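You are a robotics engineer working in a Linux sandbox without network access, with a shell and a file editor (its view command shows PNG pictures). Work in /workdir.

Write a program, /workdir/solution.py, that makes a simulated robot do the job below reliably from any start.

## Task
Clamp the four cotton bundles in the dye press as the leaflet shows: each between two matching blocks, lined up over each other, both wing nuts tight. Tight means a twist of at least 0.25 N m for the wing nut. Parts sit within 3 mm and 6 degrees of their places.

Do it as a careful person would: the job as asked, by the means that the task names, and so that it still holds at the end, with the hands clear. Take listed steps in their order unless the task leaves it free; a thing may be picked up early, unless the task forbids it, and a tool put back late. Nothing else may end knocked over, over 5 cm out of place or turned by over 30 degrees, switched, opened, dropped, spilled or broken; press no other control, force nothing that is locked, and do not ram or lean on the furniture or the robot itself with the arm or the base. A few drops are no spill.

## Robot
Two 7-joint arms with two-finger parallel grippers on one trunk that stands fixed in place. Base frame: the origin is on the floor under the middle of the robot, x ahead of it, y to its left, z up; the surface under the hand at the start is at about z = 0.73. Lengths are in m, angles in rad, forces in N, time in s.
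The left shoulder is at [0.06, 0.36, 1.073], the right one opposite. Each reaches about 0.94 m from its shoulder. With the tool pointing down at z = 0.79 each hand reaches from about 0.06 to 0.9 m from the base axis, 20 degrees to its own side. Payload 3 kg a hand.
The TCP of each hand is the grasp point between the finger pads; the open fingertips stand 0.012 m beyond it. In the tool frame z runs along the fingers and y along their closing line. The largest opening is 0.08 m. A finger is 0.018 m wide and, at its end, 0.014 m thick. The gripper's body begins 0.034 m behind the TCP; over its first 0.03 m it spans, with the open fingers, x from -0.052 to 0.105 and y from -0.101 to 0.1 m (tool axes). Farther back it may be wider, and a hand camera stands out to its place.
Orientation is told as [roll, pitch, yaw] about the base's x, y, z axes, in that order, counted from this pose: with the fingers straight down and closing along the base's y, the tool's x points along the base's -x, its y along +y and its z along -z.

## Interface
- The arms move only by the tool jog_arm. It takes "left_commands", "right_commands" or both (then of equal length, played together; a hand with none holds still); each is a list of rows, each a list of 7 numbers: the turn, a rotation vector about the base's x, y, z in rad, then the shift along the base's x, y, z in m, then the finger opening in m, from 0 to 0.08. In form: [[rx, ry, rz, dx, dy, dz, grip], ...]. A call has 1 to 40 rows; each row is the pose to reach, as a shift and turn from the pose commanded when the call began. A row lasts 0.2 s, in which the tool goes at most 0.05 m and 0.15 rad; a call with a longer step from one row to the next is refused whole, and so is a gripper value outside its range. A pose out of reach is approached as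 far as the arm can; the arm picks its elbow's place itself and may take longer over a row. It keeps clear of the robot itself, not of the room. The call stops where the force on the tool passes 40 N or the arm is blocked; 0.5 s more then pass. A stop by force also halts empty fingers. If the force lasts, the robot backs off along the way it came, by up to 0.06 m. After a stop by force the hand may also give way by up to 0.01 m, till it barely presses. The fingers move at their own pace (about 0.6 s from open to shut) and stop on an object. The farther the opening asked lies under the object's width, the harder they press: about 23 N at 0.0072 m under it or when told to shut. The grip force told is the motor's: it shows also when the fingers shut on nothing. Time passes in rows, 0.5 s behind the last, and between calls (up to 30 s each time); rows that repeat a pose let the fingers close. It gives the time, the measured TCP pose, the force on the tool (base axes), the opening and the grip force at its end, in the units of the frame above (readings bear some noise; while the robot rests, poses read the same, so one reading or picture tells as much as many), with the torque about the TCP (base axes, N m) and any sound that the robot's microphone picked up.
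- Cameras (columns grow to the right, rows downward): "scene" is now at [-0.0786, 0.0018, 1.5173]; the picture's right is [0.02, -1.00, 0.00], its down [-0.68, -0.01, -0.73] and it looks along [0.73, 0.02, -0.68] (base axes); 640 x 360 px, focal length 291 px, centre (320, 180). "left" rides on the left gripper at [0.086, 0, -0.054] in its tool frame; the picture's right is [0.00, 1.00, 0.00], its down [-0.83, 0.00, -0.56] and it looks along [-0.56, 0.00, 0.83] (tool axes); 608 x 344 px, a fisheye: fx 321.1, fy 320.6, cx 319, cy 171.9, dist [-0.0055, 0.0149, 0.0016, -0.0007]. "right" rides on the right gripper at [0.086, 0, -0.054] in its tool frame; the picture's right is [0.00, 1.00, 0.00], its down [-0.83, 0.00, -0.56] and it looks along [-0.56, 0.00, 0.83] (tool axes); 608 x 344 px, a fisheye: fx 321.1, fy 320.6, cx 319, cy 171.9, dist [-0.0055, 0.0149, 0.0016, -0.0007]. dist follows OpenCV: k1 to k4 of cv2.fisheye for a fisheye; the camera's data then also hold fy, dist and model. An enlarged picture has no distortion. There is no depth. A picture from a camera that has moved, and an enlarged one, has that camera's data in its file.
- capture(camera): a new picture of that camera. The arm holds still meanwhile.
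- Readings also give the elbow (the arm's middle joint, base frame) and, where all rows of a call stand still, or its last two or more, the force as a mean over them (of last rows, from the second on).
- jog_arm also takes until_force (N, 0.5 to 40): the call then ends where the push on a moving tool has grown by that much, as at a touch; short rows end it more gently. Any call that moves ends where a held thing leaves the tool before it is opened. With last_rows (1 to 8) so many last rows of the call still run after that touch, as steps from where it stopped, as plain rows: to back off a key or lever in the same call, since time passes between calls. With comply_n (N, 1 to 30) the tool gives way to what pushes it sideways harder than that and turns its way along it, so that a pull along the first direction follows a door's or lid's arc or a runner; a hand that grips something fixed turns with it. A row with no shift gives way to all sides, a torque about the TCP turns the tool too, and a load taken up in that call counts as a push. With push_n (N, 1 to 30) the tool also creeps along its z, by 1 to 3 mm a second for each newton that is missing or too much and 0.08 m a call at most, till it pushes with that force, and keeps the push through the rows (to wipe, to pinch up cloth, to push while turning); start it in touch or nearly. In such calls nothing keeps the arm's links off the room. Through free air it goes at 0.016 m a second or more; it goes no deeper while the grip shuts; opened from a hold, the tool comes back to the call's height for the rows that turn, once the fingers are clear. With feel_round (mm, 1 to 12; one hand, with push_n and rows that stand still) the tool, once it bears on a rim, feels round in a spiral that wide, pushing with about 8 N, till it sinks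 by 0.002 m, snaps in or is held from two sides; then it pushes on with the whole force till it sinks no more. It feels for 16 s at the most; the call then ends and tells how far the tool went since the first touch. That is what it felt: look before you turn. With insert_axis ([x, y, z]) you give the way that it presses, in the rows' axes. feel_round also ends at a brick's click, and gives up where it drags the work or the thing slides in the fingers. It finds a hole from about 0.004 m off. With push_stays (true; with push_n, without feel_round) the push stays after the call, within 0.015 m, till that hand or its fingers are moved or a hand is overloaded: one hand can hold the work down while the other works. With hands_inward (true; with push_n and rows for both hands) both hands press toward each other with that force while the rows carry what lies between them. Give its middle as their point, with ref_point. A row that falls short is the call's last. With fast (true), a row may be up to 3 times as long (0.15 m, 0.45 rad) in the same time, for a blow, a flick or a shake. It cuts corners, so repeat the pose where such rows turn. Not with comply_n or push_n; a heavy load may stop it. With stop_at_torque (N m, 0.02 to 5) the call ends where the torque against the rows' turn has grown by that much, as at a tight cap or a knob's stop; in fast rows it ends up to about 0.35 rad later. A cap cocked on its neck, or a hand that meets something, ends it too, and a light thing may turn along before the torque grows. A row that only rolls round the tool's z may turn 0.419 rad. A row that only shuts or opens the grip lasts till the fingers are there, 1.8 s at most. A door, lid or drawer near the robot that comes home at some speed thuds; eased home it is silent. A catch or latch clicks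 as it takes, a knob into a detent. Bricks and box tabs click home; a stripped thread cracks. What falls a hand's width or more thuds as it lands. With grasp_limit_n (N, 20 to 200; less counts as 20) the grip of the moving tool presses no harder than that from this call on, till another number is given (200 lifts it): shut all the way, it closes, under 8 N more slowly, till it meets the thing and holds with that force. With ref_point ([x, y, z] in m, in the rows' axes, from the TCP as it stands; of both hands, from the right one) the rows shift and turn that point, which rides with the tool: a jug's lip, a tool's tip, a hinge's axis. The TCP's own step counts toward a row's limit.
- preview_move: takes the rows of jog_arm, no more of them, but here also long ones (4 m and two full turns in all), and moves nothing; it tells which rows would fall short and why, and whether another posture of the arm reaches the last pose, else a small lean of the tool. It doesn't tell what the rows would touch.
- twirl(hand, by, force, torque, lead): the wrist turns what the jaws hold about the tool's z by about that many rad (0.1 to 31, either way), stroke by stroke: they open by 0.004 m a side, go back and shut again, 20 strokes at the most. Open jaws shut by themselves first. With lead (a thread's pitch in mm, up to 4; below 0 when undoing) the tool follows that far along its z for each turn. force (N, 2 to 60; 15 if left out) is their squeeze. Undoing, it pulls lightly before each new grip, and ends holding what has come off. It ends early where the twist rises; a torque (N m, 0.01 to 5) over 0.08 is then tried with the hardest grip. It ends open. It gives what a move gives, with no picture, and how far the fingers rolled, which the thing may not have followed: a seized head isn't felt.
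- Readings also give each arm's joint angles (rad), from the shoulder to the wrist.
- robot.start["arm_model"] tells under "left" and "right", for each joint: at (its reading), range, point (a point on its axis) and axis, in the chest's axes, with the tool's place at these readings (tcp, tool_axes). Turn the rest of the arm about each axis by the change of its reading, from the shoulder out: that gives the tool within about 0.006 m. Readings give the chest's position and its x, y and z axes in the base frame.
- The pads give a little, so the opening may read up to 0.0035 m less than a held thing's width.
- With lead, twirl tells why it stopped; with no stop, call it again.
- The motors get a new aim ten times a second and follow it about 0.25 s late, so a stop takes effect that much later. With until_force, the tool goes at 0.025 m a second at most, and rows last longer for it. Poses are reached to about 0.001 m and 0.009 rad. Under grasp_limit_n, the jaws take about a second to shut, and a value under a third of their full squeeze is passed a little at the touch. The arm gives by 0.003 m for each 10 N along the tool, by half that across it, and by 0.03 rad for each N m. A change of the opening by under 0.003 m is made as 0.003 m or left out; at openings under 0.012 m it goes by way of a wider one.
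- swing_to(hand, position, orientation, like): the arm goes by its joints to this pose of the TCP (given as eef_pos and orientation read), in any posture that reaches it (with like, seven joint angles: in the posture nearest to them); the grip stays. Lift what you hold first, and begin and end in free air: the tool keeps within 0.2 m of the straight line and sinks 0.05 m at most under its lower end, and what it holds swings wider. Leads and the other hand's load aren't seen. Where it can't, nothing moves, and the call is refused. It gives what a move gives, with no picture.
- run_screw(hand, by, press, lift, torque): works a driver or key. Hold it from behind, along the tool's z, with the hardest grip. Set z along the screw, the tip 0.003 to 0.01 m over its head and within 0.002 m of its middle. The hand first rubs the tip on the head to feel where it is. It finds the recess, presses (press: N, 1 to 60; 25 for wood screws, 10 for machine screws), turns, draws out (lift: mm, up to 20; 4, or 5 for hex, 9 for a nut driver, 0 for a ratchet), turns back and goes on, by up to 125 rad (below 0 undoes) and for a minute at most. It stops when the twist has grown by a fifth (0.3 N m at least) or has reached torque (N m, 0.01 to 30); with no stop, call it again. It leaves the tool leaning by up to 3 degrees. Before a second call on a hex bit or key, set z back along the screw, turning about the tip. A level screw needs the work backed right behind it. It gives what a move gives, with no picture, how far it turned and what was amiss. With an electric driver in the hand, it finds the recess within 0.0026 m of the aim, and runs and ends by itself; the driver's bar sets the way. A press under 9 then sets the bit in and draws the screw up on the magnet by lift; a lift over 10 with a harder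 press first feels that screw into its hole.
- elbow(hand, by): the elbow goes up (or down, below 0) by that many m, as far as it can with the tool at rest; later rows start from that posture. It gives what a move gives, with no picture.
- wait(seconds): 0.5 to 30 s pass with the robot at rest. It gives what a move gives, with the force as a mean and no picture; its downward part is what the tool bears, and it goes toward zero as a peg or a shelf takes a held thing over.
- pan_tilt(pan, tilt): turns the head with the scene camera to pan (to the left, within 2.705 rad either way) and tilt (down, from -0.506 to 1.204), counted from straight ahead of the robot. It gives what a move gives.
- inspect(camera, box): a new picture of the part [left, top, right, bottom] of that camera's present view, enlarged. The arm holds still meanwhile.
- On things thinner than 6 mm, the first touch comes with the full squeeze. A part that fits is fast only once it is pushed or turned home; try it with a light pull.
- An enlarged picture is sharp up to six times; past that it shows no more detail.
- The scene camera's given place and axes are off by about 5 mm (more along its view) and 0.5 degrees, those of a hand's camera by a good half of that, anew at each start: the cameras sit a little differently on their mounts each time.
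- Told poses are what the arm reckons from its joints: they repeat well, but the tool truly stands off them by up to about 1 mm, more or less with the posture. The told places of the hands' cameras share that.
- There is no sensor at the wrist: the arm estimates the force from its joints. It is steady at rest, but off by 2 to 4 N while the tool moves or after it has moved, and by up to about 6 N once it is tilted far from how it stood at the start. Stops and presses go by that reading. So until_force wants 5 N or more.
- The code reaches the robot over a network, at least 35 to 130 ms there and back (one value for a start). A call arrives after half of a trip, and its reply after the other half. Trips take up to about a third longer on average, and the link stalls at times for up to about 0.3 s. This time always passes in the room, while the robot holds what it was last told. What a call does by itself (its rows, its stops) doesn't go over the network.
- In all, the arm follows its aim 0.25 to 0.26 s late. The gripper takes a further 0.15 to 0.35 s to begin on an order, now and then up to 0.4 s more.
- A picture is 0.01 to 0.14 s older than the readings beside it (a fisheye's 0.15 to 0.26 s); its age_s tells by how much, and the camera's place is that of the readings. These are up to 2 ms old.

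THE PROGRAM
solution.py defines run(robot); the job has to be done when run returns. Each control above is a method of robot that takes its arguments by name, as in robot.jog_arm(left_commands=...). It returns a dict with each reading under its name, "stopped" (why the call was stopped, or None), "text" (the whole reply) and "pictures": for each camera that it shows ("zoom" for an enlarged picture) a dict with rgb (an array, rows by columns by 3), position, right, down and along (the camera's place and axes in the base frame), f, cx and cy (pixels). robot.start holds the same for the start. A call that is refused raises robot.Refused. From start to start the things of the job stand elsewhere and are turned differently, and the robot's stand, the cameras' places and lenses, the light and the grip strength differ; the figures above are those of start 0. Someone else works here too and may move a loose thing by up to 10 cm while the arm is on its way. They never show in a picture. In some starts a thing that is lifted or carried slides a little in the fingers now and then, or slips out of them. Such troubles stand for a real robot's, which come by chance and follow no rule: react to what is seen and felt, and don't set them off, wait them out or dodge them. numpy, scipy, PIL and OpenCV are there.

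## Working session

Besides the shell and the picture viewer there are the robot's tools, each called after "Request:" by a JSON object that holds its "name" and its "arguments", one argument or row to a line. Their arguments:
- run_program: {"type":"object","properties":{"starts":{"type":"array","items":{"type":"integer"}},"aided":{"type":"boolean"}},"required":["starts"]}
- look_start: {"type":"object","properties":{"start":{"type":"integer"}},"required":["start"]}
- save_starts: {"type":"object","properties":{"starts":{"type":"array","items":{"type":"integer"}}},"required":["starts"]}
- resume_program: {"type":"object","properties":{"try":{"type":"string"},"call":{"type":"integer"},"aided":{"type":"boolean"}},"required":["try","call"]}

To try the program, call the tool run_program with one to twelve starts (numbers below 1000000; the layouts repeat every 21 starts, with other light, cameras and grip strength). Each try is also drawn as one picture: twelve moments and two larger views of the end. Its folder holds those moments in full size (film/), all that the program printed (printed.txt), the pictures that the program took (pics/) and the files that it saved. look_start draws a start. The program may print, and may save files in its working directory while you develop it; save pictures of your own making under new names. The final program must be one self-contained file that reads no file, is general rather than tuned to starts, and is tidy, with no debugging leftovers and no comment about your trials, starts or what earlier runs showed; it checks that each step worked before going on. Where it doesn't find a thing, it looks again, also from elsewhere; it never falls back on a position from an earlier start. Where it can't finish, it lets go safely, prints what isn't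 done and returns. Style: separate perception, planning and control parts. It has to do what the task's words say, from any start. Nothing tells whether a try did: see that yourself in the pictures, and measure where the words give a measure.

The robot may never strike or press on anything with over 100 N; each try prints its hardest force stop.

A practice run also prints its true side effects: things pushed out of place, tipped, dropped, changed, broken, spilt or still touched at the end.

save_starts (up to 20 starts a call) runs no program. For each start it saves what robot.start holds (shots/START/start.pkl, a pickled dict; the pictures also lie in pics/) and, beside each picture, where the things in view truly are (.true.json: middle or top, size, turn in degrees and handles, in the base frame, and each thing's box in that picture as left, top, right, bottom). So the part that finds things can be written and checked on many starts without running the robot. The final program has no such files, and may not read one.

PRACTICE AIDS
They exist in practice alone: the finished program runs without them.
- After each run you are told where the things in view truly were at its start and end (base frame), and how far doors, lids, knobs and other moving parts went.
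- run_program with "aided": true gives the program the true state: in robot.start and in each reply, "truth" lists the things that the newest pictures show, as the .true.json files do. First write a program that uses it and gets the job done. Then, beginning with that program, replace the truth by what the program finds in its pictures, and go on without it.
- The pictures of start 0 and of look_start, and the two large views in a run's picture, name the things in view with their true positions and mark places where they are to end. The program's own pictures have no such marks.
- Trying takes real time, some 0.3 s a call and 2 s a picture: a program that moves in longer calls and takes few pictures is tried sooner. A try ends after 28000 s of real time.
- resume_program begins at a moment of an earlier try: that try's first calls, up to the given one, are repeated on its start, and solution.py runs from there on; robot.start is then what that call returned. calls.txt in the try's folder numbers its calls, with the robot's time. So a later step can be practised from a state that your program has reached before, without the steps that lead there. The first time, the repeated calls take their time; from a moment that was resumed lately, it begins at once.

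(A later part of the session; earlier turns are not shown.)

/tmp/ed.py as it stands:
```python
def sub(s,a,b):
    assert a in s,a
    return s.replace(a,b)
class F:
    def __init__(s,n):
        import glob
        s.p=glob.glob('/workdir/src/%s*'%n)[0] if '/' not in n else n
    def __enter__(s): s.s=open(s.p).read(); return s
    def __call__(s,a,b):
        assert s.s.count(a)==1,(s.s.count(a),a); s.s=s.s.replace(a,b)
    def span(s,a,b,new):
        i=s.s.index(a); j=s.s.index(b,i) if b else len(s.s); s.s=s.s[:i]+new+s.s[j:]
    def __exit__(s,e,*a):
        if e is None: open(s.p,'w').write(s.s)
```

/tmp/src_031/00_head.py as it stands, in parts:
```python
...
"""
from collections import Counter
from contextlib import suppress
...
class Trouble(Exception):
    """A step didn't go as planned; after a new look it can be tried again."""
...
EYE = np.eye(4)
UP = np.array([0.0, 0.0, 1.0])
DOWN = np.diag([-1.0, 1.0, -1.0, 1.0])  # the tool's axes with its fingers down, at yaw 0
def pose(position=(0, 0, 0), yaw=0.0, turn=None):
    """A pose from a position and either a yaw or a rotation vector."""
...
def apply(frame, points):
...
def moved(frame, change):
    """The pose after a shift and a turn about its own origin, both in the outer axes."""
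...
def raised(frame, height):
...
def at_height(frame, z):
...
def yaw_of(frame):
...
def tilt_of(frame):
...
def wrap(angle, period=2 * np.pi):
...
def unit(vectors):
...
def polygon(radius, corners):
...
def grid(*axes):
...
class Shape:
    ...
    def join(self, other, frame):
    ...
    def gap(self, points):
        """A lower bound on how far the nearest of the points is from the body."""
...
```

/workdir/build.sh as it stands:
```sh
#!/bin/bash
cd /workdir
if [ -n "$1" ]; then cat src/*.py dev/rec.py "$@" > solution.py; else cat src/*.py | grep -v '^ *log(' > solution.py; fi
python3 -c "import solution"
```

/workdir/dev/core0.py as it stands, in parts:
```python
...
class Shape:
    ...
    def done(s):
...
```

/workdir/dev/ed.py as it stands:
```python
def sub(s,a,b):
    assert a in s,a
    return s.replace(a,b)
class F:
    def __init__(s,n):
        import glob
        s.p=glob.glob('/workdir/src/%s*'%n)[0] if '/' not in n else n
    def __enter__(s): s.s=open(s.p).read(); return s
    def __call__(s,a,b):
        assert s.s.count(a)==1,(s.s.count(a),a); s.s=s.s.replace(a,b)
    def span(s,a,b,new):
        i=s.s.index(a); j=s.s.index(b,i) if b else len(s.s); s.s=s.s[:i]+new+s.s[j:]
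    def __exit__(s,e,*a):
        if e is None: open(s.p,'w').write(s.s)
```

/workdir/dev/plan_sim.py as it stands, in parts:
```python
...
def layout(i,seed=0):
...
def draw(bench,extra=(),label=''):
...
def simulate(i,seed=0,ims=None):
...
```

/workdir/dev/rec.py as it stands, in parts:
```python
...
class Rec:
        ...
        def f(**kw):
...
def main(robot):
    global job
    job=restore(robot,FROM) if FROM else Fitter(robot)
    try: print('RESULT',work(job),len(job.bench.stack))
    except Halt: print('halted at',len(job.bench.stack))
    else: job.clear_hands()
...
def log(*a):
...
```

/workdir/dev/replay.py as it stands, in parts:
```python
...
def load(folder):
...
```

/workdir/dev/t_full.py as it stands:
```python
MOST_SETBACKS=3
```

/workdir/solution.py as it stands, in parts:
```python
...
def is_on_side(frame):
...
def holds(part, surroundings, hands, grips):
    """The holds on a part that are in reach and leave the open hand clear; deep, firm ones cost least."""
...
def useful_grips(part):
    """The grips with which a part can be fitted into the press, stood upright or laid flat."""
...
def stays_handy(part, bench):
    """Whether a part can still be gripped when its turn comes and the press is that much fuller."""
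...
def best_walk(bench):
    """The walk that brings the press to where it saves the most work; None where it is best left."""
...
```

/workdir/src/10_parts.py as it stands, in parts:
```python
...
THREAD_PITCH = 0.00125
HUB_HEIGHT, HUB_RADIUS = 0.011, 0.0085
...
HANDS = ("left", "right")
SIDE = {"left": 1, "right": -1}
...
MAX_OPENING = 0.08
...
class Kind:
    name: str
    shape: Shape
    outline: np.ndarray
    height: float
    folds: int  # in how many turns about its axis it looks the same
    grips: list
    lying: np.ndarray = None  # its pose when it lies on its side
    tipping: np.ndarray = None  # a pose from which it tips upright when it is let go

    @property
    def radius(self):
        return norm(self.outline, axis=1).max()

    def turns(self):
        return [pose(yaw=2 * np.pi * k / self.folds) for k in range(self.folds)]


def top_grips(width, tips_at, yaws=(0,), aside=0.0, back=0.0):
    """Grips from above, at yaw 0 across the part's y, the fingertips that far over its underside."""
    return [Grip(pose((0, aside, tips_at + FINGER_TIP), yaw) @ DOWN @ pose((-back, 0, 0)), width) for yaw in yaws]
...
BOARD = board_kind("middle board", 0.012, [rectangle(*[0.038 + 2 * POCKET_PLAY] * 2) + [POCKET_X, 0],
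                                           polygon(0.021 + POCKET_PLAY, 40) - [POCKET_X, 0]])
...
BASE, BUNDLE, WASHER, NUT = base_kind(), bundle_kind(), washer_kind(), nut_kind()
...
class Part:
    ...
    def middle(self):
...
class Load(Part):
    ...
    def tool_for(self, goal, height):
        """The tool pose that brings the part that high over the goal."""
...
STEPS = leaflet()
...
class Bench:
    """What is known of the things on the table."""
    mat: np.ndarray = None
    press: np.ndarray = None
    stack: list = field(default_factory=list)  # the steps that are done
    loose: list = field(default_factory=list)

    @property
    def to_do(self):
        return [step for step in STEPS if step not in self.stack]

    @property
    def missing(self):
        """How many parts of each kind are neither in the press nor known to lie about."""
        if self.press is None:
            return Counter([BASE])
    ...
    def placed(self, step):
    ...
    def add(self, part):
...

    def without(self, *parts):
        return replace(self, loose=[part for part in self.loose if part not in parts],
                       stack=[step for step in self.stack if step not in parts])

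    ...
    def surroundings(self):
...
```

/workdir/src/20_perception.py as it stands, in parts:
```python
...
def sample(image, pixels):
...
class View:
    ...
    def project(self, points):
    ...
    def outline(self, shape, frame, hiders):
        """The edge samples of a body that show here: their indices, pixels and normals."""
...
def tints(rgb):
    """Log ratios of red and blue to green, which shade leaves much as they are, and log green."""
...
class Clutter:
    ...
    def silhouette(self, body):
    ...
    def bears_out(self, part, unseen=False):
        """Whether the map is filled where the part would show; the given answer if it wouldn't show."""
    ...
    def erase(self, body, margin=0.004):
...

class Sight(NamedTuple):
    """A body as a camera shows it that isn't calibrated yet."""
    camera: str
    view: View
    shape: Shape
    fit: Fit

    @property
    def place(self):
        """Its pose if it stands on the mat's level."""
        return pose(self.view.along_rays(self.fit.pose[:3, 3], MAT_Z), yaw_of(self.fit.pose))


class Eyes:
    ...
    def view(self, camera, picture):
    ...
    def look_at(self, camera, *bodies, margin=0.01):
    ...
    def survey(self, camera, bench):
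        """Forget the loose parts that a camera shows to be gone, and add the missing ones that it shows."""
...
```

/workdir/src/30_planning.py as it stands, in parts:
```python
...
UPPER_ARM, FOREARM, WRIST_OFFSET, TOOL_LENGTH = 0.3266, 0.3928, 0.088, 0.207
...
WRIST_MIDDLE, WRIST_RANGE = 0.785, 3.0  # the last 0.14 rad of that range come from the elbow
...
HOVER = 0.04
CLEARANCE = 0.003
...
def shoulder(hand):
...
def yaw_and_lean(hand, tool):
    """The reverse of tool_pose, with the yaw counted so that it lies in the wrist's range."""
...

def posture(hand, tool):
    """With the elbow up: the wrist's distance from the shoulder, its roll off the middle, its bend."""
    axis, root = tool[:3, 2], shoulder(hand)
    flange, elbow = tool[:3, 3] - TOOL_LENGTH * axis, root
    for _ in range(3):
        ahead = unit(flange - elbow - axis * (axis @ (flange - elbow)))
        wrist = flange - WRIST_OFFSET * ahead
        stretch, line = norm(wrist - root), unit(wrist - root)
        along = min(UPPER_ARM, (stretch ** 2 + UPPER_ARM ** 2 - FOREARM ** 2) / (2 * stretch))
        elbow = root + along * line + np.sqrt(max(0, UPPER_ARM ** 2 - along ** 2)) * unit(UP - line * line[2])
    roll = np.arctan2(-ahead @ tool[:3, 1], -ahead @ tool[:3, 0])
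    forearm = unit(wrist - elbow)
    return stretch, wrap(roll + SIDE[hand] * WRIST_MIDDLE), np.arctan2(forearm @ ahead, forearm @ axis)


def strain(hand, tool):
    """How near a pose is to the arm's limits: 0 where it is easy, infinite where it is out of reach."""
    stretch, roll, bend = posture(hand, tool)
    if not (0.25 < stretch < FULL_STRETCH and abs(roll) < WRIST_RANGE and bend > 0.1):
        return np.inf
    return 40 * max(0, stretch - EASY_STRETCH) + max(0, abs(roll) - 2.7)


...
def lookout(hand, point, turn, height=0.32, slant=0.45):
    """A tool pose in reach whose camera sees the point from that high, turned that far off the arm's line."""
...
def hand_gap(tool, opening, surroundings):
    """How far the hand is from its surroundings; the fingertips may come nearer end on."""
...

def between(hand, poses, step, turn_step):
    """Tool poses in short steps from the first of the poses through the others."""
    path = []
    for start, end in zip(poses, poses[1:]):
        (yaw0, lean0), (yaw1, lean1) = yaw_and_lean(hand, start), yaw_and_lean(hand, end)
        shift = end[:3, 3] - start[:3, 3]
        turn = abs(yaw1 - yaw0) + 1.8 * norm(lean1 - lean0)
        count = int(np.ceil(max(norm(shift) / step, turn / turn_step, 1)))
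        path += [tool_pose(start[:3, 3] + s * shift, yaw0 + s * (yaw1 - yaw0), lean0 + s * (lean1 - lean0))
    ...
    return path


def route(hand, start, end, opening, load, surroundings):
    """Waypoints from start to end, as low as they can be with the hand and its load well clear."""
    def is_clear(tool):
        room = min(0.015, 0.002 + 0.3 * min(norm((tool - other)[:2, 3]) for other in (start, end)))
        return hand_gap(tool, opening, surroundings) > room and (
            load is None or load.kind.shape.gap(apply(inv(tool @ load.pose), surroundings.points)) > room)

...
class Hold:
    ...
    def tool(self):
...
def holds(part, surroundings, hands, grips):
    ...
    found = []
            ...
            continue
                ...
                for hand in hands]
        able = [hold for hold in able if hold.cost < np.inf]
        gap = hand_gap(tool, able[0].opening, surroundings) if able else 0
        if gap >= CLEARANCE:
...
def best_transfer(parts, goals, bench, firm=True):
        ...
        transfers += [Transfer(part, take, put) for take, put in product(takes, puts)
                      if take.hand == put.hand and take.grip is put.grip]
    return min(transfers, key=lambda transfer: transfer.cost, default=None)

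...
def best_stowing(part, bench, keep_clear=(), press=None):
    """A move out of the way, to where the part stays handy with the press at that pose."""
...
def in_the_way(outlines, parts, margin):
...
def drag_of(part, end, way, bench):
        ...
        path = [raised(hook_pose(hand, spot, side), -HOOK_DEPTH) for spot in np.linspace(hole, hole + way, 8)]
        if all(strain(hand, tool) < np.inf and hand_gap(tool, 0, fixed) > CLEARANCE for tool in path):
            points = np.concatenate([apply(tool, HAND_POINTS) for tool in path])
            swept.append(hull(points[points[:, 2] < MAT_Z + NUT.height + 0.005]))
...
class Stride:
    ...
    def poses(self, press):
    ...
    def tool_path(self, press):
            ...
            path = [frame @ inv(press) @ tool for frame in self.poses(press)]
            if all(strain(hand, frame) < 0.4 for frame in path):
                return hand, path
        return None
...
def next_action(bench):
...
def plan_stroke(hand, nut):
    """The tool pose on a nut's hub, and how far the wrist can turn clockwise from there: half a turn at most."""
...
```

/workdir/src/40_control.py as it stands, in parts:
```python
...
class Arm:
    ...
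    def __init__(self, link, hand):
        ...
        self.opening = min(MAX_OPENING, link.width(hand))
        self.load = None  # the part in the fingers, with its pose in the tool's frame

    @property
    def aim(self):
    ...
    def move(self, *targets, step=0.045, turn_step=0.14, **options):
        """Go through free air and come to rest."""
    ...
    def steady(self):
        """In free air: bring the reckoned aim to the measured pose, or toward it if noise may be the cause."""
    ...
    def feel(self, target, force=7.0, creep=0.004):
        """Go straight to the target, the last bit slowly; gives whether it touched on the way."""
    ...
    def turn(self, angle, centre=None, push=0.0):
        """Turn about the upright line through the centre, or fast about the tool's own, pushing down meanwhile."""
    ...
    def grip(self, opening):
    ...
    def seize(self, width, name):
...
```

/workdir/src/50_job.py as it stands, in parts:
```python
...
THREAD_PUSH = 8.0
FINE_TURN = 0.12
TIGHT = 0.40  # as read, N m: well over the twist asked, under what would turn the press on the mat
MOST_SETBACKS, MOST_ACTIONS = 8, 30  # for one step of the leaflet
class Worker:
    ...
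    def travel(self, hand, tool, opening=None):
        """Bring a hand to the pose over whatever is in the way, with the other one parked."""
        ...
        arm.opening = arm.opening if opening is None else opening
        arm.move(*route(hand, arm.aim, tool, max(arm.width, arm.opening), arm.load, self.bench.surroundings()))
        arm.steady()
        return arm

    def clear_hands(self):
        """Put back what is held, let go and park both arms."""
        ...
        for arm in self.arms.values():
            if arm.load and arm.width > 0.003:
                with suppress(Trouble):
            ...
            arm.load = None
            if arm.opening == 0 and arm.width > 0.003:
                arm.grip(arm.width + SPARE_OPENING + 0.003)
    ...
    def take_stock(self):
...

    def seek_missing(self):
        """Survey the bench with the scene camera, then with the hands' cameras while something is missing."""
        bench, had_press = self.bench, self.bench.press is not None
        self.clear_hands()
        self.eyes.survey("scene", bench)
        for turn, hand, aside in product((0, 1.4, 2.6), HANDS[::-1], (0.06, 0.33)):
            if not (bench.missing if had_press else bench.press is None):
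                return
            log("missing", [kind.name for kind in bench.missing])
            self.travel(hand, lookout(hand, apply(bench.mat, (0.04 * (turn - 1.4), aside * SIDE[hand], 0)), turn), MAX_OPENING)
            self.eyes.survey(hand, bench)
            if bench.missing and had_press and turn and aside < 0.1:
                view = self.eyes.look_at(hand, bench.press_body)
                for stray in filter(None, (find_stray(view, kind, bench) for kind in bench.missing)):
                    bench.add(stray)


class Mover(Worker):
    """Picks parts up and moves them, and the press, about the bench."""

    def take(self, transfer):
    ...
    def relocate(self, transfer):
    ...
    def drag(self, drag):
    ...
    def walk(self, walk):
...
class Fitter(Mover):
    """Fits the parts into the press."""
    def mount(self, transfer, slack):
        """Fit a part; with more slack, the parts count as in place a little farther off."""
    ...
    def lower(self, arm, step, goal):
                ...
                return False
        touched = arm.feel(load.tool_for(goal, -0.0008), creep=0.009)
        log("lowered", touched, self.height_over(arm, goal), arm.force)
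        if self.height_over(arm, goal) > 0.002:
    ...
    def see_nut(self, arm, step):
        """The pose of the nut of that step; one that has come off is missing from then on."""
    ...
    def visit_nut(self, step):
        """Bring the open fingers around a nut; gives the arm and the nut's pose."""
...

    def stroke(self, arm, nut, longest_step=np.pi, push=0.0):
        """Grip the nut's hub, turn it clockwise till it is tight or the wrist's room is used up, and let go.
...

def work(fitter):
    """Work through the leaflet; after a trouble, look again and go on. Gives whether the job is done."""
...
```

```bash
cd /workdir && grep -n "class Trouble" -A3 src/00_head.py; sed -n 1,30p src/00_head.py; PYTHONPATH=dev python3 - <<'E'
from ed import F
with F('10') as f:
    f('''    loose: list = field(default_factory=list)
''','''    loose: list = field(default_factory=list)
    snags: list = field(default_factory=list)  # tool poses that an arm failed to get to
''')
    f('''    def without(self, *parts):''','''    def shuns(self, tool):
        """Whether an arm has failed more than once to get to that pose or over it."""
        return sum(norm(at_height(tool, 0) - at_height(snag, 0)) < 0.05 for snag in self.snags) > 1

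    def without(self, *parts):''')
with F('20') as f:
    f('''class Sight(NamedTuple):''','''def shows_all_bundles(view, bench):
    """Whether the closed press shows cloth, which is less yellow than the board, at the side of each bundle."""
    def coolness(step):
        part = bench.placed(step)
        side = np.sign(apply(inv(part.pose), view.eye)[1]) * step.kind.outline[:, 1].max()
        points = grid(np.linspace(-0.02, 0.02, 9), [side], np.linspace(0.3, 0.7, 3) * step.kind.height)
        return np.median(tints(sample(view.rgb, view.project(apply(part.pose, points))[None])) @ (-1, 1, 0))

    wood = next(coolness(step) for step in STEPS if step.kind is BOARD)
    log("cloth", np.array([100 * (coolness(step) - wood) for step in STEPS if step.kind is BUNDLE]))
    return all(coolness(step) > wood + 0.1 for step in STEPS if step.kind is BUNDLE)


class Sight(NamedTuple):''')
with F('30') as f:
    f.span('def posture(hand, tool):','def strain(','''def arm_joints(hand, tool):
    """With the elbow up: where the elbow and the wrist are, and the direction from the wrist to the tool's axis."""
    axis, root = tool[:3, 2], shoulder(hand)
    flange, elbow = tool[:3, 3] - TOOL_LENGTH * axis, root
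    for _ in range(3):
        ahead = unit(flange - elbow - axis * (axis @ (flange - elbow)))
        wrist = flange - WRIST_OFFSET * ahead
        stretch, line = norm(wrist - root), unit(wrist - root)
        along = min(UPPER_ARM, (stretch ** 2 + UPPER_ARM ** 2 - FOREARM ** 2) / (2 * stretch))
        elbow = root + along * line + np.sqrt(max(0, UPPER_ARM ** 2 - along ** 2)) * unit(UP - line * line[2])
    return elbow, wrist, ahead


def posture(hand, tool):
    """The wrist's distance from the shoulder, its roll off the middle and its bend."""
    elbow, wrist, ahead = arm_joints(hand, tool)
    roll = wrap(np.arctan2(-ahead @ tool[:3, 1], -ahead @ tool[:3, 0]) + SIDE[hand] * WRIST_MIDDLE)
    return norm(wrist - shoulder(hand)), roll, np.arctan2((wrist - elbow) @ ahead, (wrist - elbow) @ tool[:3, 2])


''')
    f('''def between(hand, poses, step, turn_step):''','''def clears_forearm(hand, tool, surroundings):
    """Whether the forearm, which bulges to the left at the wrist, is clear; it only comes low when the tool leans."""
    lean = tilt_of(tool @ DOWN)
    if lean < 0.1:
        return True
    elbow, wrist, ahead = arm_joints(hand, tool)
    middles = wrist + grid(np.arange(0, 0.25, 0.03), (0, 0.03, 0.06, 0.09)) @ [unit(elbow - wrist), np.cross(ahead, tool[:3, 2])]
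    return surroundings.gap(middles) > 0.05 + 0.025 * lean


def between(hand, poses, step, turn_step):''')
    f('''        return hand_gap(tool, opening, surroundings) > room and (''','''        return hand_gap(tool, opening, surroundings) > room and clears_forearm(hand, tool, surroundings) and (''')
    f('''        able = [hold for hold in able if hold.cost < np.inf]
''','''        able = [hold for hold in able if hold.cost < np.inf and clears_forearm(hold.hand, tool, surroundings)]
''')
    f('''                      if take.hand == put.hand and take.grip is put.grip]''','''                      if take.hand == put.hand and take.grip is put.grip
                      and not (bench.shuns(take.tool) or bench.shuns(put.tool))]''')
    f('''        if all(strain(hand, tool) < np.inf and hand_gap(tool, 0, fixed) > CLEARANCE for tool in path):
''','''        if not bench.shuns(path[0]) and all(strain(hand, tool) < np.inf and hand_gap(tool, 0, fixed) > CLEARANCE
                                            and clears_forearm(hand, tool, fixed) for tool in path):
''')
    f('''            if all(strain(hand, frame) < 0.4 for frame in path):
''','''            if all(strain(hand, frame) < 0.4 for frame in path) and all(
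                    clears_forearm(hand, frame, BASE.shape, place) for frame, place in zip(path, self.poses(press))):
''')
    f('def clears_forearm(hand, tool, surroundings):','def clears_forearm(hand, tool, surroundings, place=EYE):')
    f('surroundings.gap(middles) > 0.05','surroundings.gap(apply(inv(place), middles)) > 0.05')
with F('40') as f:
    f('''        self.load = None  # the part in the fingers, with its pose in the tool's frame
''','''        self.load = None  # the part in the fingers, with its pose in the tool's frame
        self.idle_torques = deque([0.0], maxlen=9)  # the readings are offset, and scatter from move to move
''')
    f('''    @property
    def elbow_is_aside(self):''','''    @property
    def twist(self):
        return self.torque - np.median(self.idle_torques)

    @property
    def is_holding(self):
        return self.opening == 0 and self.width > 0.003

    @property
    def elbow_is_aside(self):''')
with F('00') as f:
    f('from collections import Counter','from collections import Counter, deque')
with F('50') as f:
    f.span('FINE_TURN = 0.12','MOST_SETBACKS','''FINE_TURN = 0.15
TIGHT = 0.38  # N m: well over the twist asked, under what would turn the press on the mat
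''')
    f('''        arm.move(*route(hand, arm.aim, tool, max(arm.width, arm.opening), arm.load, self.bench.surroundings()))
        arm.steady()
''','''        waypoints = route(hand, arm.aim, tool, max(arm.width, arm.opening), arm.load, self.bench.surroundings())
        try:
            arm.move(*waypoints, step=0.045 if tilt_of(tool @ DOWN) < 0.3 else 0.02)
        except Trouble:
            if arm.load is None or arm.is_holding:
                self.bench.snags.append(tool)
            raise
        arm.steady()
''')
    f("if arm.load and arm.width > 0.003:","if arm.load and arm.is_holding:")
    f("if arm.opening == 0 and arm.width > 0.003:","if arm.is_holding:")
    f('''        touched = arm.feel(load.tool_for(goal, -0.0008), creep=0.009)
        log("lowered", touched, self''','''        arm.feel(load.tool_for(goal, -0.0008), creep=0.009)
        log("lowered", self''')
    f.span('    def stroke(self, arm, nut','def work(fitter):','''    def stroke(self, arm, nut, angle=np.pi, longest_step=np.pi, push=0.0):
        """Grip the nut's hub, turn it clockwise by the angle or till it feels tight, and let go.

        Gives its new pose and the twist that it withstood, which is what falls away as the fingers open.
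        """
        start, room = plan_stroke(arm.hand, nut)
        arm.move(pose((start - arm.aim)[:3, 3]) @ arm.aim)
        arm.turn(yaw_and_lean(arm.hand, start)[0] - yaw_and_lean(arm.hand, arm.aim)[0])
        arm.idle_torques.append(arm.torque)
        arm.seize(2 * HUB_RADIUS, NUT.name)
        count = int(np.ceil(min(room, angle) / longest_step))
        for share in [min(room, angle) / count] * count:
            arm.turn(-share, push=push)
            nut = moved(nut, (0, 0, -THREAD_PITCH * share / (2 * np.pi), 0, 0, -share))
            log("twist", "%.2f %.2f" % (share, arm.twist), (arm.tool - arm.aim)[:3, 3] * 1000)
            if arm.twist > 1.25 * TIGHT:
                break
        nut, torque = moved(nut, np.r_[0.4 * (arm.tool - arm.aim)[:2, 3], 0, 0, 0, 0]), arm.torque
        arm.grip(0.05)
        arm.idle_torques.append(arm.torque)
        arm.steady()
        log("withstood", "%.2f" % (torque - arm.torque))
        return nut, torque - arm.torque

    def run_down(self, step):
        """Spin a nut down to a little over its washer, pushing while it doesn't follow the thread; gives its pose."""
        arm, nut = self.visit_nut(step)
        push = 0.0
        for _ in range(8):
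            count = int((nut[2, 3] - self.bench.placed(step).pose[2, 3] - 0.0017) / (THREAD_PITCH / 2))
            if count < 1:
                arm.move(raised(arm.aim, HOVER))
                return nut
            before = nut[2, 3]
            for _ in range(min(4, count)):
                nut, twist = self.stroke(arm, nut, push=push)
                if twist > TIGHT:
                    raise Trouble("the wing nut jams before it is down")
            seen = self.see_nut(arm, step)
            nut = pose((*nut[:2, 3], seen[2, 3]), yaw_of(seen))
            push = THREAD_PUSH * (count > 2 and before - nut[2, 3] < 0.0008)
        raise Trouble("the wing nut doesn't run down its thread")

    def tighten(self):
        """Run both nuts down, then tighten them in turn till each is still tight after the other.

        Neither may get far ahead: a bar that is clamped askew squeezes the bundles out.
        """
        nuts = [step for step in STEPS if step.kind is NUT]
        other = [self.run_down(step) for step in nuts[::-1]][0]
        in_a_row = 0
        for step in nuts * 15:
            arm, nut = self.visit_nut(step)
            angle = np.clip(2 + 2 * np.pi * (nut - other)[2, 3] / THREAD_PITCH, 0.9, np.pi)
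            other, twist = self.stroke(arm, nut, angle, FINE_TURN)
            arm.move(raised(arm.aim, HOVER))
            in_a_row = in_a_row + 1 if twist >= TIGHT else 0
            if in_a_row == 4:
                return
        raise Trouble("the wing nuts don't get tight")

    def holds_all_bundles(self):
        self.clear_hands()
        return shows_all_bundles(self.eyes.look_at("scene", self.bench.press_body), self.bench)


''')
E
cat dev/plan_sim.py
```

```text
21:class Trouble(Exception):
22-    """A step didn't go as planned; after a new look it can be tried again."""
23-
24-
"""Clamp four cotton bundles in the dye press, in the order of its leaflet.

The file has five parts: geometry and the models of the parts, perception (pictures to poses),
planning (poses to grips, paths and places), control (arm moves) and the job that joins them.
Poses are 4 x 4 matrices in the robot's base frame; a part's origin is the middle of its underside.
"""
from collections import Counter
from contextlib import suppress
from dataclasses import dataclass, field, replace
from functools import cache
from itertools import product
from typing import NamedTuple

import cv2
import numpy as np
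from numpy.linalg import inv, norm
from scipy.optimize import least_squares
from scipy.spatial.transform import Rotation


class Trouble(Exception):
    """A step didn't go as planned; after a new look it can be tried again."""


# ======================================================================================
# Geometry
# ======================================================================================

EYE = np.eye(4)
UP = np.array([0.0, 0.0, 1.0])
import sys,json,time,numpy as np,cv2
sys.path.insert(0,'/workdir'); sys.path.insert(0,'/workdir/dev')
from solution import *
from sheet import sheet
np.set_printoptions(precision=3,suppress=True,linewidth=200)
K={k.name:k for k in BLOCKS+(BOARD,BAR,BUNDLE)}
def truth(i):
    th={}
    for c in ('scene','left','right'):
        for t in json.load(open(f'/workdir/shots/{i}/pics/000_{c}.true.json'))['things']: th[(t['name'],tuple(t['centre']))]=t
    return list(th.values())
def layout(i,seed=0):
    rng=np.random.default_rng(i*100+seed)
    th=truth(i if i<10 else int(rng.integers(10)))
    P=lambda t:pose((*t['centre'][:2],MAT_Z),np.radians(t['yaw']))
    loose=[Part(K[t['name']],P(t)) for t in th if t['name'] in K]
    press=P(th[0]); a,b=loose[0].pose,loose[1].pose
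    mat=pose((a+b)[:3,3]/2,yaw_of(a)+np.pi/2)@pose((-0.095,0,0))
    if i>=10:
        T=pose((rng.uniform(0.63,0.855),rng.uniform(-0.06,0.06),MAT_Z),rng.uniform(-.03,.03))@inv(mat)
        mat,press=T@mat,T@press
        for p in loose: p.pose=T@p.pose
    bench=Bench(mat,press,[],loose)
    for k in (WASHER,WASHER,NUT,NUT):
        while True:
            p=Part(k,mat@pose((rng.uniform(-0.17,-0.03) if k is WASHER else rng.uniform(-0.13,-0.09),rng.uniform(-0.16,0.14 if k is WASHER else 0.03),0),rng.uniform(-3.14,3.14))@(NUT.lying if k is NUT and rng.random()<0.6 else EYE))
            if min(o.gap(p.footprint) for o in [bench.base,*bench.loose])>0.003 and p.gap(bench.base.footprint)>0: break
        bench.loose.append(p)
    return bench
def draw(bench,extra=(),label=''):
    im=np.full((300,520,3),255,np.uint8); c=bench.mat[:2,3]
    px=lambda o:np.c_[260-(o[:,1]-c[1])*520,150-(o[:,0]-c[0])*520].round().astype(np.int32)
    cv2.polylines(im,[px(apply(bench.mat,with_z(rectangle(*MAT_SIZE),0)))],True,(0,150,0))
    for o in extra: cv2.polylines(im,[px(o)],True,(255,200,200))
    for p in [bench.base,*bench.loose]: cv2.polylines(im,[px(p.footprint)],True,(0,0,200) if p.kind in(NUT,WASHER) else (0,0,0))
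    cv2.putText(im,label,(4,16),0,0.5,(0,0,0)); return im
def simulate(i,seed=0,ims=None):
    b=layout(i,seed); out=[]; T=[]; p0=b.press.copy()
    if ims is not None: ims.append(draw(b,label=str(i)))
    for n in range(70):
        if not b.to_do: break
        t=time.time(); a=next_action(b); T.append(time.time()-t)
        if a is None: out.append('STUCK '+b.to_do[0].kind.name); break
        if isinstance(a,Walk):
            for s in a.strides: b.press=s.poses(b.press)[-1]
            out.append('WALK(%.3f,%.3f,%d)'%(*b.press[:2,3],np.degrees(yaw_of(b.press))))
            if ims is not None: ims.append(draw(b,a.swept,'walk'))
        elif isinstance(a,Drag): 
            way=(a.path[-1]-a.path[0])[:3,3]*[1,1,0]; end=np.sign(apply(inv(a.part.pose),a.path[0][:3,3])[0])
            a.part.pose=[*trailing(a.part.pose,end,way,TRAILS[0])][-1]; out.append('DRAG-%s%d'%(a.part.kind.name[:3],norm(way)*1000))
            if ims is not None: ims.append(draw(b,a.swept,'drag'))
        elif a.step: b.loose.remove(a.part); b.stack.append(a.step); out.append(a.take.hand[0].upper())
        else:
            a.part.pose=settled(a.put.pose,b.mat); out.append('(%s:%s%s)'%(a.take.hand[0],a.part.kind.name[:3],'' if a.take.grip.is_firm else '*'))
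    if ims is not None and b.to_do: ims.append(draw(b,label='stuck'))
    print(i,p0[:2,3],'%d'%np.degrees(yaw_of(p0)),'n',len(out),'t %.0f/%.0f'%(max(T),sum(T)),' '.join(out),flush=True)
    return b
if __name__=='__main__':
    ims=[]
    for i in eval(sys.argv[1]): simulate(i,0,ims)
    sheet(ims,4,'/tmp/s.png')
```

```bash
cd /workdir && PYTHONPATH=dev python3 - <<'E'
from ed import F
with F('50') as f:
    f.span('def work(fitter):',None,'''def work(fitter):
    """Work through the leaflet; after a trouble, look again and go on. Gives what isn't done."""
    setbacks, actions, mounts = Counter(), Counter(), Counter()
    is_sure = False
    while True:
        stage = len(fitter.bench.stack)
        actions[stage] += 1
        if setbacks[stage] > MOST_SETBACKS or actions[stage] > MOST_ACTIONS:
            return [f"fitting a {step.kind.name}" for step in fitter.bench.to_do] + ["tightening the wing nuts"]
        try:
            if not is_sure:
                fitter.take_stock()
                is_sure = True
            log("STATE", fitter)
            if not fitter.bench.to_do:
                fitter.tighten()
                return [] if fitter.sees_all_bundles() else ["clamping a bundle that has left the press"]
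            action = next_action(fitter.bench)
            log("ACTION", action)
            if action is None:
                raise Trouble(f"no way to get the {fitter.bench.to_do[0].kind.name} to its place")
            if isinstance(action, Walk):
                fitter.walk(action)
            elif isinstance(action, Drag):
                fitter.drag(action)
            elif action.step is None:
                fitter.relocate(action)
            else:
                fitter.mount(action, slack=0.0004 * mounts[action.step])
                mounts[action.step] += 1
        except (Trouble, ValueError, cv2.error) as trouble:  # the last two from a view with nothing to measure
            print(f"Looking again: {trouble}")
            log("TROUBLE", trouble, "" if isinstance(trouble, Trouble) else traceback.format_exc()[-200:])
            setbacks[stage] += 1
            is_sure = False


def run(robot):
    fitter = Fitter(robot)
    try:
        undone = work(fitter)
    finally:
        with suppress(Trouble):
            fitter.clear_hands()
    print(f"Not done: {', '.join(undone)}." if undone else "Done: the bundles are clamped and both wing nuts are tight.")
''')
    f('holds_all_bundles(self)','sees_all_bundles(self)')
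    f.span('    def seek_missing(self):','class Mover','''    def seek_missing(self):
        """Survey the bench with the scene camera, then with the hands' cameras while something is missing."""
        bench, wanted = self.bench, self.bench.missing
        self.clear_hands()
        self.eyes.survey("scene", bench)
        for turn, hand, aside in product((0, 1.4, 2.6), HANDS[::-1], (0.06, 0.33)):
            if not bench.missing or (BASE in wanted and BASE not in bench.missing):
                return
            log("missing", [kind.name for kind in bench.missing])
            spot = apply(bench.mat, (0.04 * (turn - 1.4), aside * SIDE[hand], 0))
            self.travel(hand, lookout(hand, spot, turn), MAX_OPENING)
            self.eyes.survey(hand, bench)
            if bench.missing and BASE not in wanted and turn and aside < 0.1:
                view = self.eyes.look_at(hand, bench.press_body)
                for stray in filter(None, (find_stray(view, kind, bench) for kind in bench.missing)):
                    bench.add(stray)


''')
with F('/workdir/dev/rec.py') as f:
    f("print('RESULT',work(job),len(job.bench.stack))","print('UNDONE',work(job)[:1],len(job.bench.stack))")
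E
./build.sh dev/t_full.py; awk '$1>=722 && $1<=800' runs/035_start23/log.txt | cut -c1-120 | head -40; (python3 dev/plan_sim.py '(0,1,2,3,4)' & python3 dev/plan_sim.py '(5,6,7,8,9)'; wait)
```

```text
722 left wing nut 0.95/154 [712.2 522.6 737.8] [89.0 -12.2 13.1]
722 missing ['wing nut']
731 stray 0.67/112 [0.0 0.0 0.0] [0.0 -0.0 0.0]
731 missing ['wing nut']
735 right wing nut 0.95/133 [729.2 -462.5 730.0] [-0.0 0.0 90.4]
737 missing ['wing nut']
744 stray 0.59/96 [0.0 0.0 0.0] [0.0 0.0 0.0]
744 missing ['wing nut']
748 left wing nut 0.95/107 [711.6 522.5 737.8] [90.0 -13.4 13.3]
748 ACTION MOVE wing nut right g0 (0.729 -0.462 0.730 y90 t0)->(0.734 -0.000 0.875 y90 t0)
753 seen 0.92/156 [-0.5 -0.2 0.0] [0.0 -0.0 0.1]
756 width -2.0
758 seen 0.92/119 [-0.1 -0.2 -0.0] [0.0 -0.0 0.3]
758 seen 0.93/118 [0.1 -0.0 -0.0] [-0.3 -0.2 0.1]
762 held 0.97/119 [-0.1 0.2 0.1] [0.7 0.4 0.0]
768 seen 1.00/147 [0.9 0.1 0.0] [0.0 -0.0 0.7]
768 ACTION MOUNT 16 wing nut left g0 (0.735 -0.000 0.875 y90 t0)->(0.736 0.108 0.883 y89 t0)
773 seen 0.97/146 [-0.1 -0.1 0.0] [0.0 -0.0 0.1]
776 width -2.0
778 seen 0.98/115 [0.2 0.3 0.0] [0.0 -0.0 0.1]
778 seen 0.99/114 [-0.3 -0.8 0.6] [0.2 -0.4 -0.3]
782 held 0.93/121 [-0.0 0.6 -0.3] [0.5 0.9 0.2]
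782 press 0.95/66 [-0.1 -0.5 0.1] [0.0 0.0 0.0]
782 top 0.94/157 [0.7 1.9 0.0] [-0.5 -2.8 -0.0]
785 held 1.00/121 [-0.2 -0.1 0.2] [0.2 0.6 -0.1]
785 press 0.94/50 [0.0 0.2 0.1] [-0.0 0.0 -0.0]
788 stop stopped in row 11 (left hand): the force on the tool changed by as much as was asked; the commanded pose now li
788 nut set -5.0 [-0.7 0.9 0.7]
792 nut turned -6.5 [0.5 -1.1 -2.9] 0.05
796 nut 0.99/155 [0.1 -0.1 7.5] [0.4 0.0 78.7]
796 ACTION MOVE wing nut left g7 (0.712 0.523 0.738 y0 t90)->(0.712 0.511 0.743 y0 t32)
5 [ 0.673 -0.042] -90 n 20 t 1/5 R L R R R L L R L R R L L R R R (r:win*) L (r:win*) R
0 [0.794 0.054] 177 n 23 t 7/25 (l:was) (r:win) (l:win*) WALK(0.730,0.000,-89) L L R R L L L L L R R L L R L R L (r:win*) R
1 [0.72  0.054] -90 n 23 t 0/5 (l:win*) (l:win*) L L L R L L L L L (r:cot) L R L L R L L (l:win*) L (r:win*) R
6 [ 0.872 -0.006] -90 n 33 t 10/59 (l:rou) (r:was*) (r:was) (r:was) (l:win*) (r:win*) WALK(0.710,-0.030,-90) L (l:tri*) L R R L L (l:rou) (l:squ) (l:squ) DRAG-mid162 L L L R R L L (r:was) DRAG-cla142 R R R L (r:win*) R
7 [ 0.778 -0.004] -89 n 20 t 4/13 (l:tri) WALK(0.730,0.000,-90) L L R R L L L L L R R L L R L R L STUCK wing nut
8 [ 0.717 -0.037] -89 n 18 t 1/4 L L R R L L L R L R R L L R L R L R
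2 [0.864 0.025] -90 n 30 t 7/53 (l:was) (r:was) (r:win*) (r:win) (r:cot) WALK(0.700,-0.030,-90) L L R R L L (l:rou) (l:squ) DRAG-mid123 L L L R R L L (r:win*) DRAG-cla134 R L R R (r:win*) R
9 [0.79  0.024] 174 n 21 t 8/18 (r:win*) WALK(0.710,-0.030,-89) L L R R L L L L L R R L L R L R L (r:win*) R
3 [ 0.777 -0.035] -90 n 24 t 8/25 (r:was) (l:win*) (l:win) WALK(0.710,-0.030,-90) L L R R (l:tri) L L L L L R R R L R L R L (r:win*) R
4 [ 0.83 -0.04] -90 n 31 t 12/73 (l:was) (l:rou) (r:was) (r:win*) (r:win*) WALK(0.710,-0.030,-90) L L R R L L (l:rou) (l:squ) (l:was) DRAG-mid86 L L L R R L L DRAG-cla89 R L R (r:win*) R (r:win*) R
```

```bash
cd /workdir && grep -n "def bears_out" -A4 src/20_perception.py; cat > /tmp/p7.py <<'E'
import sys; sys.path.insert(0,'/workdir/dev')
from plan_sim import *
import solution as S
ims=[]
b=simulate(7,0,ims); p=b.loose[0]
print(p.pose, stays_handy(p,b))
sur=b.without(p).surroundings()
print([(h.hand,NUT.grips.index(h.grip)) for h in holds(p,sur,HANDS,NUT.grips)],[NUT.grips.index(g) for g in useful_grips(p)])
cf=S.clears_forearm; S.clears_forearm=lambda *a:True
a=next_action(b); print(a and (a.take.hand,NUT.grips.index(a.take.grip),a.put.tool))
if a: print(cf(a.take.hand,a.put.tool,sur),arm_joints(a.take.hand,a.put.tool))
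E
python3 /tmp/p7.py
```

```text
301:    def bears_out(self, part, unseen=False):
302-        """Whether the map is filled where the part would show; the given answer if it wouldn't show."""
303-        inside = (self.silhouette(part.body) > 0) & self.judged
304-        return self.whole[inside].mean() > (0.15 if part.kind in (WASHER, NUT) else 0.7) if inside.any() else unseen
305-
7 [ 0.778 -0.004] -89 n 20 t 6/15 (l:tri) WALK(0.730,0.000,-90) L L R R L L L L L R R L L R L R L STUCK wing nut
[[ 0.991  0.    -0.136  0.654]
 [-0.136  0.    -0.991 -0.089]
 [ 0.     1.     0.     0.747]
 [ 0.     0.     0.     1.   ]] False
[] [7]
None
```

```bash
cd /workdir && cat > /tmp/p7.py <<'E'
import sys; sys.path.insert(0,'/workdir/dev')
from plan_sim import *
import solution as S
b=layout(7); 
w=best_walk(b); later=replace(b,press=w.goal)
for p in b.loose[-4:]:
    print(p.kind.name,p.pose[:3,3],is_on_side(p.pose),stays_handy(p,later),stays_handy(p,b),[(h.hand[0],p.kind.grips.index(h.grip)) for h in holds(p,b.without(p).surroundings(),HANDS,p.kind.grips)][:8],len(holds(p,replace(b,loose=[]).surroundings(),HANDS,p.kind.grips)))
cv2.imwrite('/tmp/s.png',cv2.resize(draw(b,w.swept),None,fx=2,fy=2))
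E
python3 /tmp/p7.py
```

```text
washer [ 0.61  -0.089  0.739] False True True [('l', 0), ('r', 0), ('l', 2), ('r', 2), ('l', 2), ('r', 2), ('l', 0), ('r', 0)] 117
washer [0.635 0.108 0.739] False True True [('l', 0), ('r', 0), ('l', 2), ('r', 2), ('l', 0), ('r', 0), ('l', 2), ('r', 2)] 104
wing nut [ 0.626 -0.131  0.739] False True True [('r', 2), ('l', 2), ('r', 2)] 22
wing nut [ 0.654 -0.089  0.747] True False False [] 8
```

View /tmp/s.png

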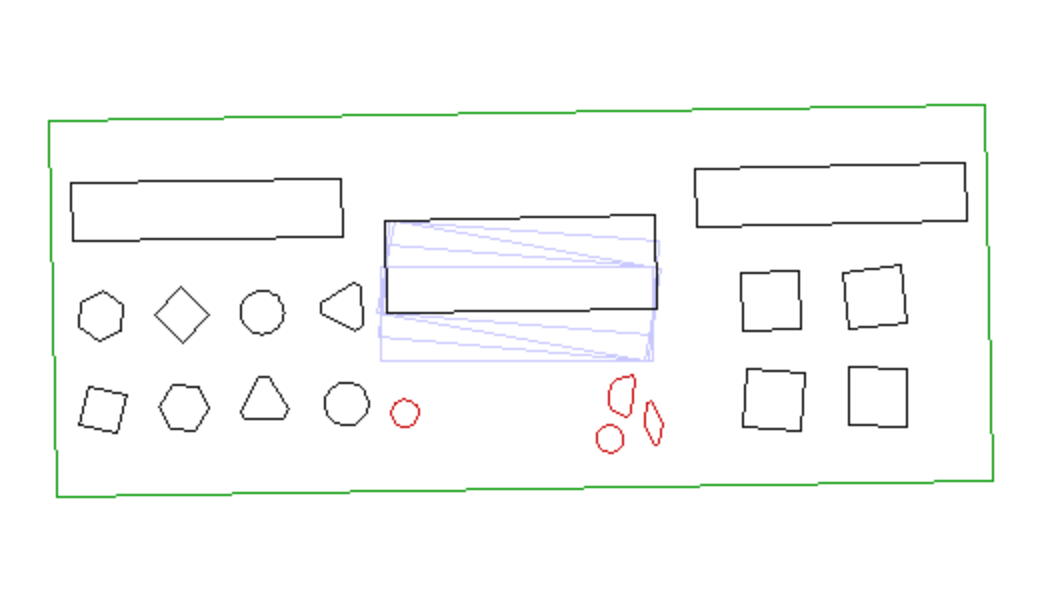

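```bash
cd /workdir && sed -n 113,121p src/00_head.py; PYTHONPATH=dev python3 - <<'E'
from ed import F
with F('30') as f:
    f('''    return (best_stowing(part, bench, keep_clear, press) for part in parts)
''','''    """Moves that get the parts out of the way, and then those for the neighbours that hem them in."""
    yield from (best_stowing(part, bench, keep_clear, press) for part in parts)
    for part in parts:
        near = in_the_way([part.footprint], bench.without(part).loose, 0.025)
        if near and best_stowing(part, bench.without(*near), keep_clear, press):
            room = polygon(part.kind.radius + 0.02, 12) + part.middle[:2]
            yield from (best_stowing(other, bench, [*keep_clear, room], press) for other in near)
''')
with F('20') as f:
    f.span('    def bears_out(self','    def erase(','''    def bears_out(self, part):
        """Whether the map is filled where the part would show against the mat; against the table it may not be."""
        inside = (self.silhouette(part.body) > 0) & self.judged
        return not inside.any() or self.whole[inside].mean() > (0.15 if part.kind in (WASHER, NUT) else 0.7)

''')
    f("self.judged = on_mat | on_table","self.judged = on_mat")
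    f("[part for part in bench.loose if clutter.bears_out(part, unseen=True)]","list(filter(clutter.bears_out, bench.loose))")
E
./build.sh dev/t_full.py;  (python3 dev/plan_sim.py '(7,10,11,12,13,14,15)' & python3 dev/plan_sim.py 'range(16,23)'; wait) | awk '{s=$0; if (s ~ /STUCK/) print s; else print substr(s,1,42)}'
```

```text
def outward(outline):
    """The outer normals of an outline that runs counterclockwise."""
    return unit(np.roll(outline, -1, 0) - outline)[:, ::-1] * [1, -1]


def grown(outline, margin):
    after, before = outward(outline), np.roll(outward(outline), 1, 0)
    return outline + margin * (after + before) / (1 + (after * before).sum(1, keepdims=True))

7 [ 0.778 -0.004] -89 n 23 t 5/23 (l:tri) 
16 [ 0.89  -0.027] -90 n 18 t 5/41 (l:rou) (r:was*) (r:was) (r:win) (l:win*) (l:hex*) (l:rou*) (l:squ*) WALK(0.730,0.000,-90) (r:cot*) L (l:tri*) L R R L L STUCK middle board
10 [ 0.801 -0.004] -91 n 30 t 10/49 (r:was
11 [0.716 0.026] -91 n 20 t 1/6 L L R L L 
12 [0.685 0.02 ] -91 n 19 t 1/5 L L R L L 
17 [0.848 0.043] 177 n 29 t 7/44 (r:was) (
13 [0.686 0.048] -91 n 20 t 1/6 L L R L L 
18 [0.776 0.003] -89 n 24 t 5/22 (l:tri) (
19 [0.812 0.015] -89 n 27 t 10/38 (l:was) 
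14 [ 0.907 -0.018] 179 n 25 t 8/88 (l:was) (r:was) (r:win) (l:tri*) (l:rou*) (r:cot*) (r:cot*) (r:win*) WALK(0.801,-0.092,-157) (r:cot) (r:win*) WALK(0.796,-0.124,-145) (l:cot) WALK(0.773,-0.074,-122) (l:rou) (l:was) (l:rou) WALK(0.720,-0.015,-89) L L R R L L STUCK middle board
15 [ 0.684 -0.006] -89 n 19 t 0/3 L L R R 
20 [ 0.813 -0.057] -89 n 30 t 9/58 (l:tri)
21 [0.896 0.003] 173 n 28 t 7/45 (l:tri*) (l:rou) WALK(0.782,0.095,150) (r:win*) WALK(0.763,0.043,127) (r:was) (r:was) (r:win*) (r:win*) WALK(0.710,-0.030,90) L L R R L L (l:rou) (l:squ) (l:squ) DRAG-mid152 L L L R R L L STUCK clamp bar
22 [0.73  0.014] 179 n 22 t 5/19 (r:win*) 
```

```bash
cd /workdir && PYTHONPATH=dev python3 - <<'E'
from ed import F
with F('50') as f:
    f('''            press = bench.press @ pose((miss[0, 3], 0, 0))
''','''            press, slack = bench.press @ pose((miss[0, 3], 0, 0)), slack + 0.001
''')
E
./build.sh dev/t_full.py
```

```text
(no output)
```

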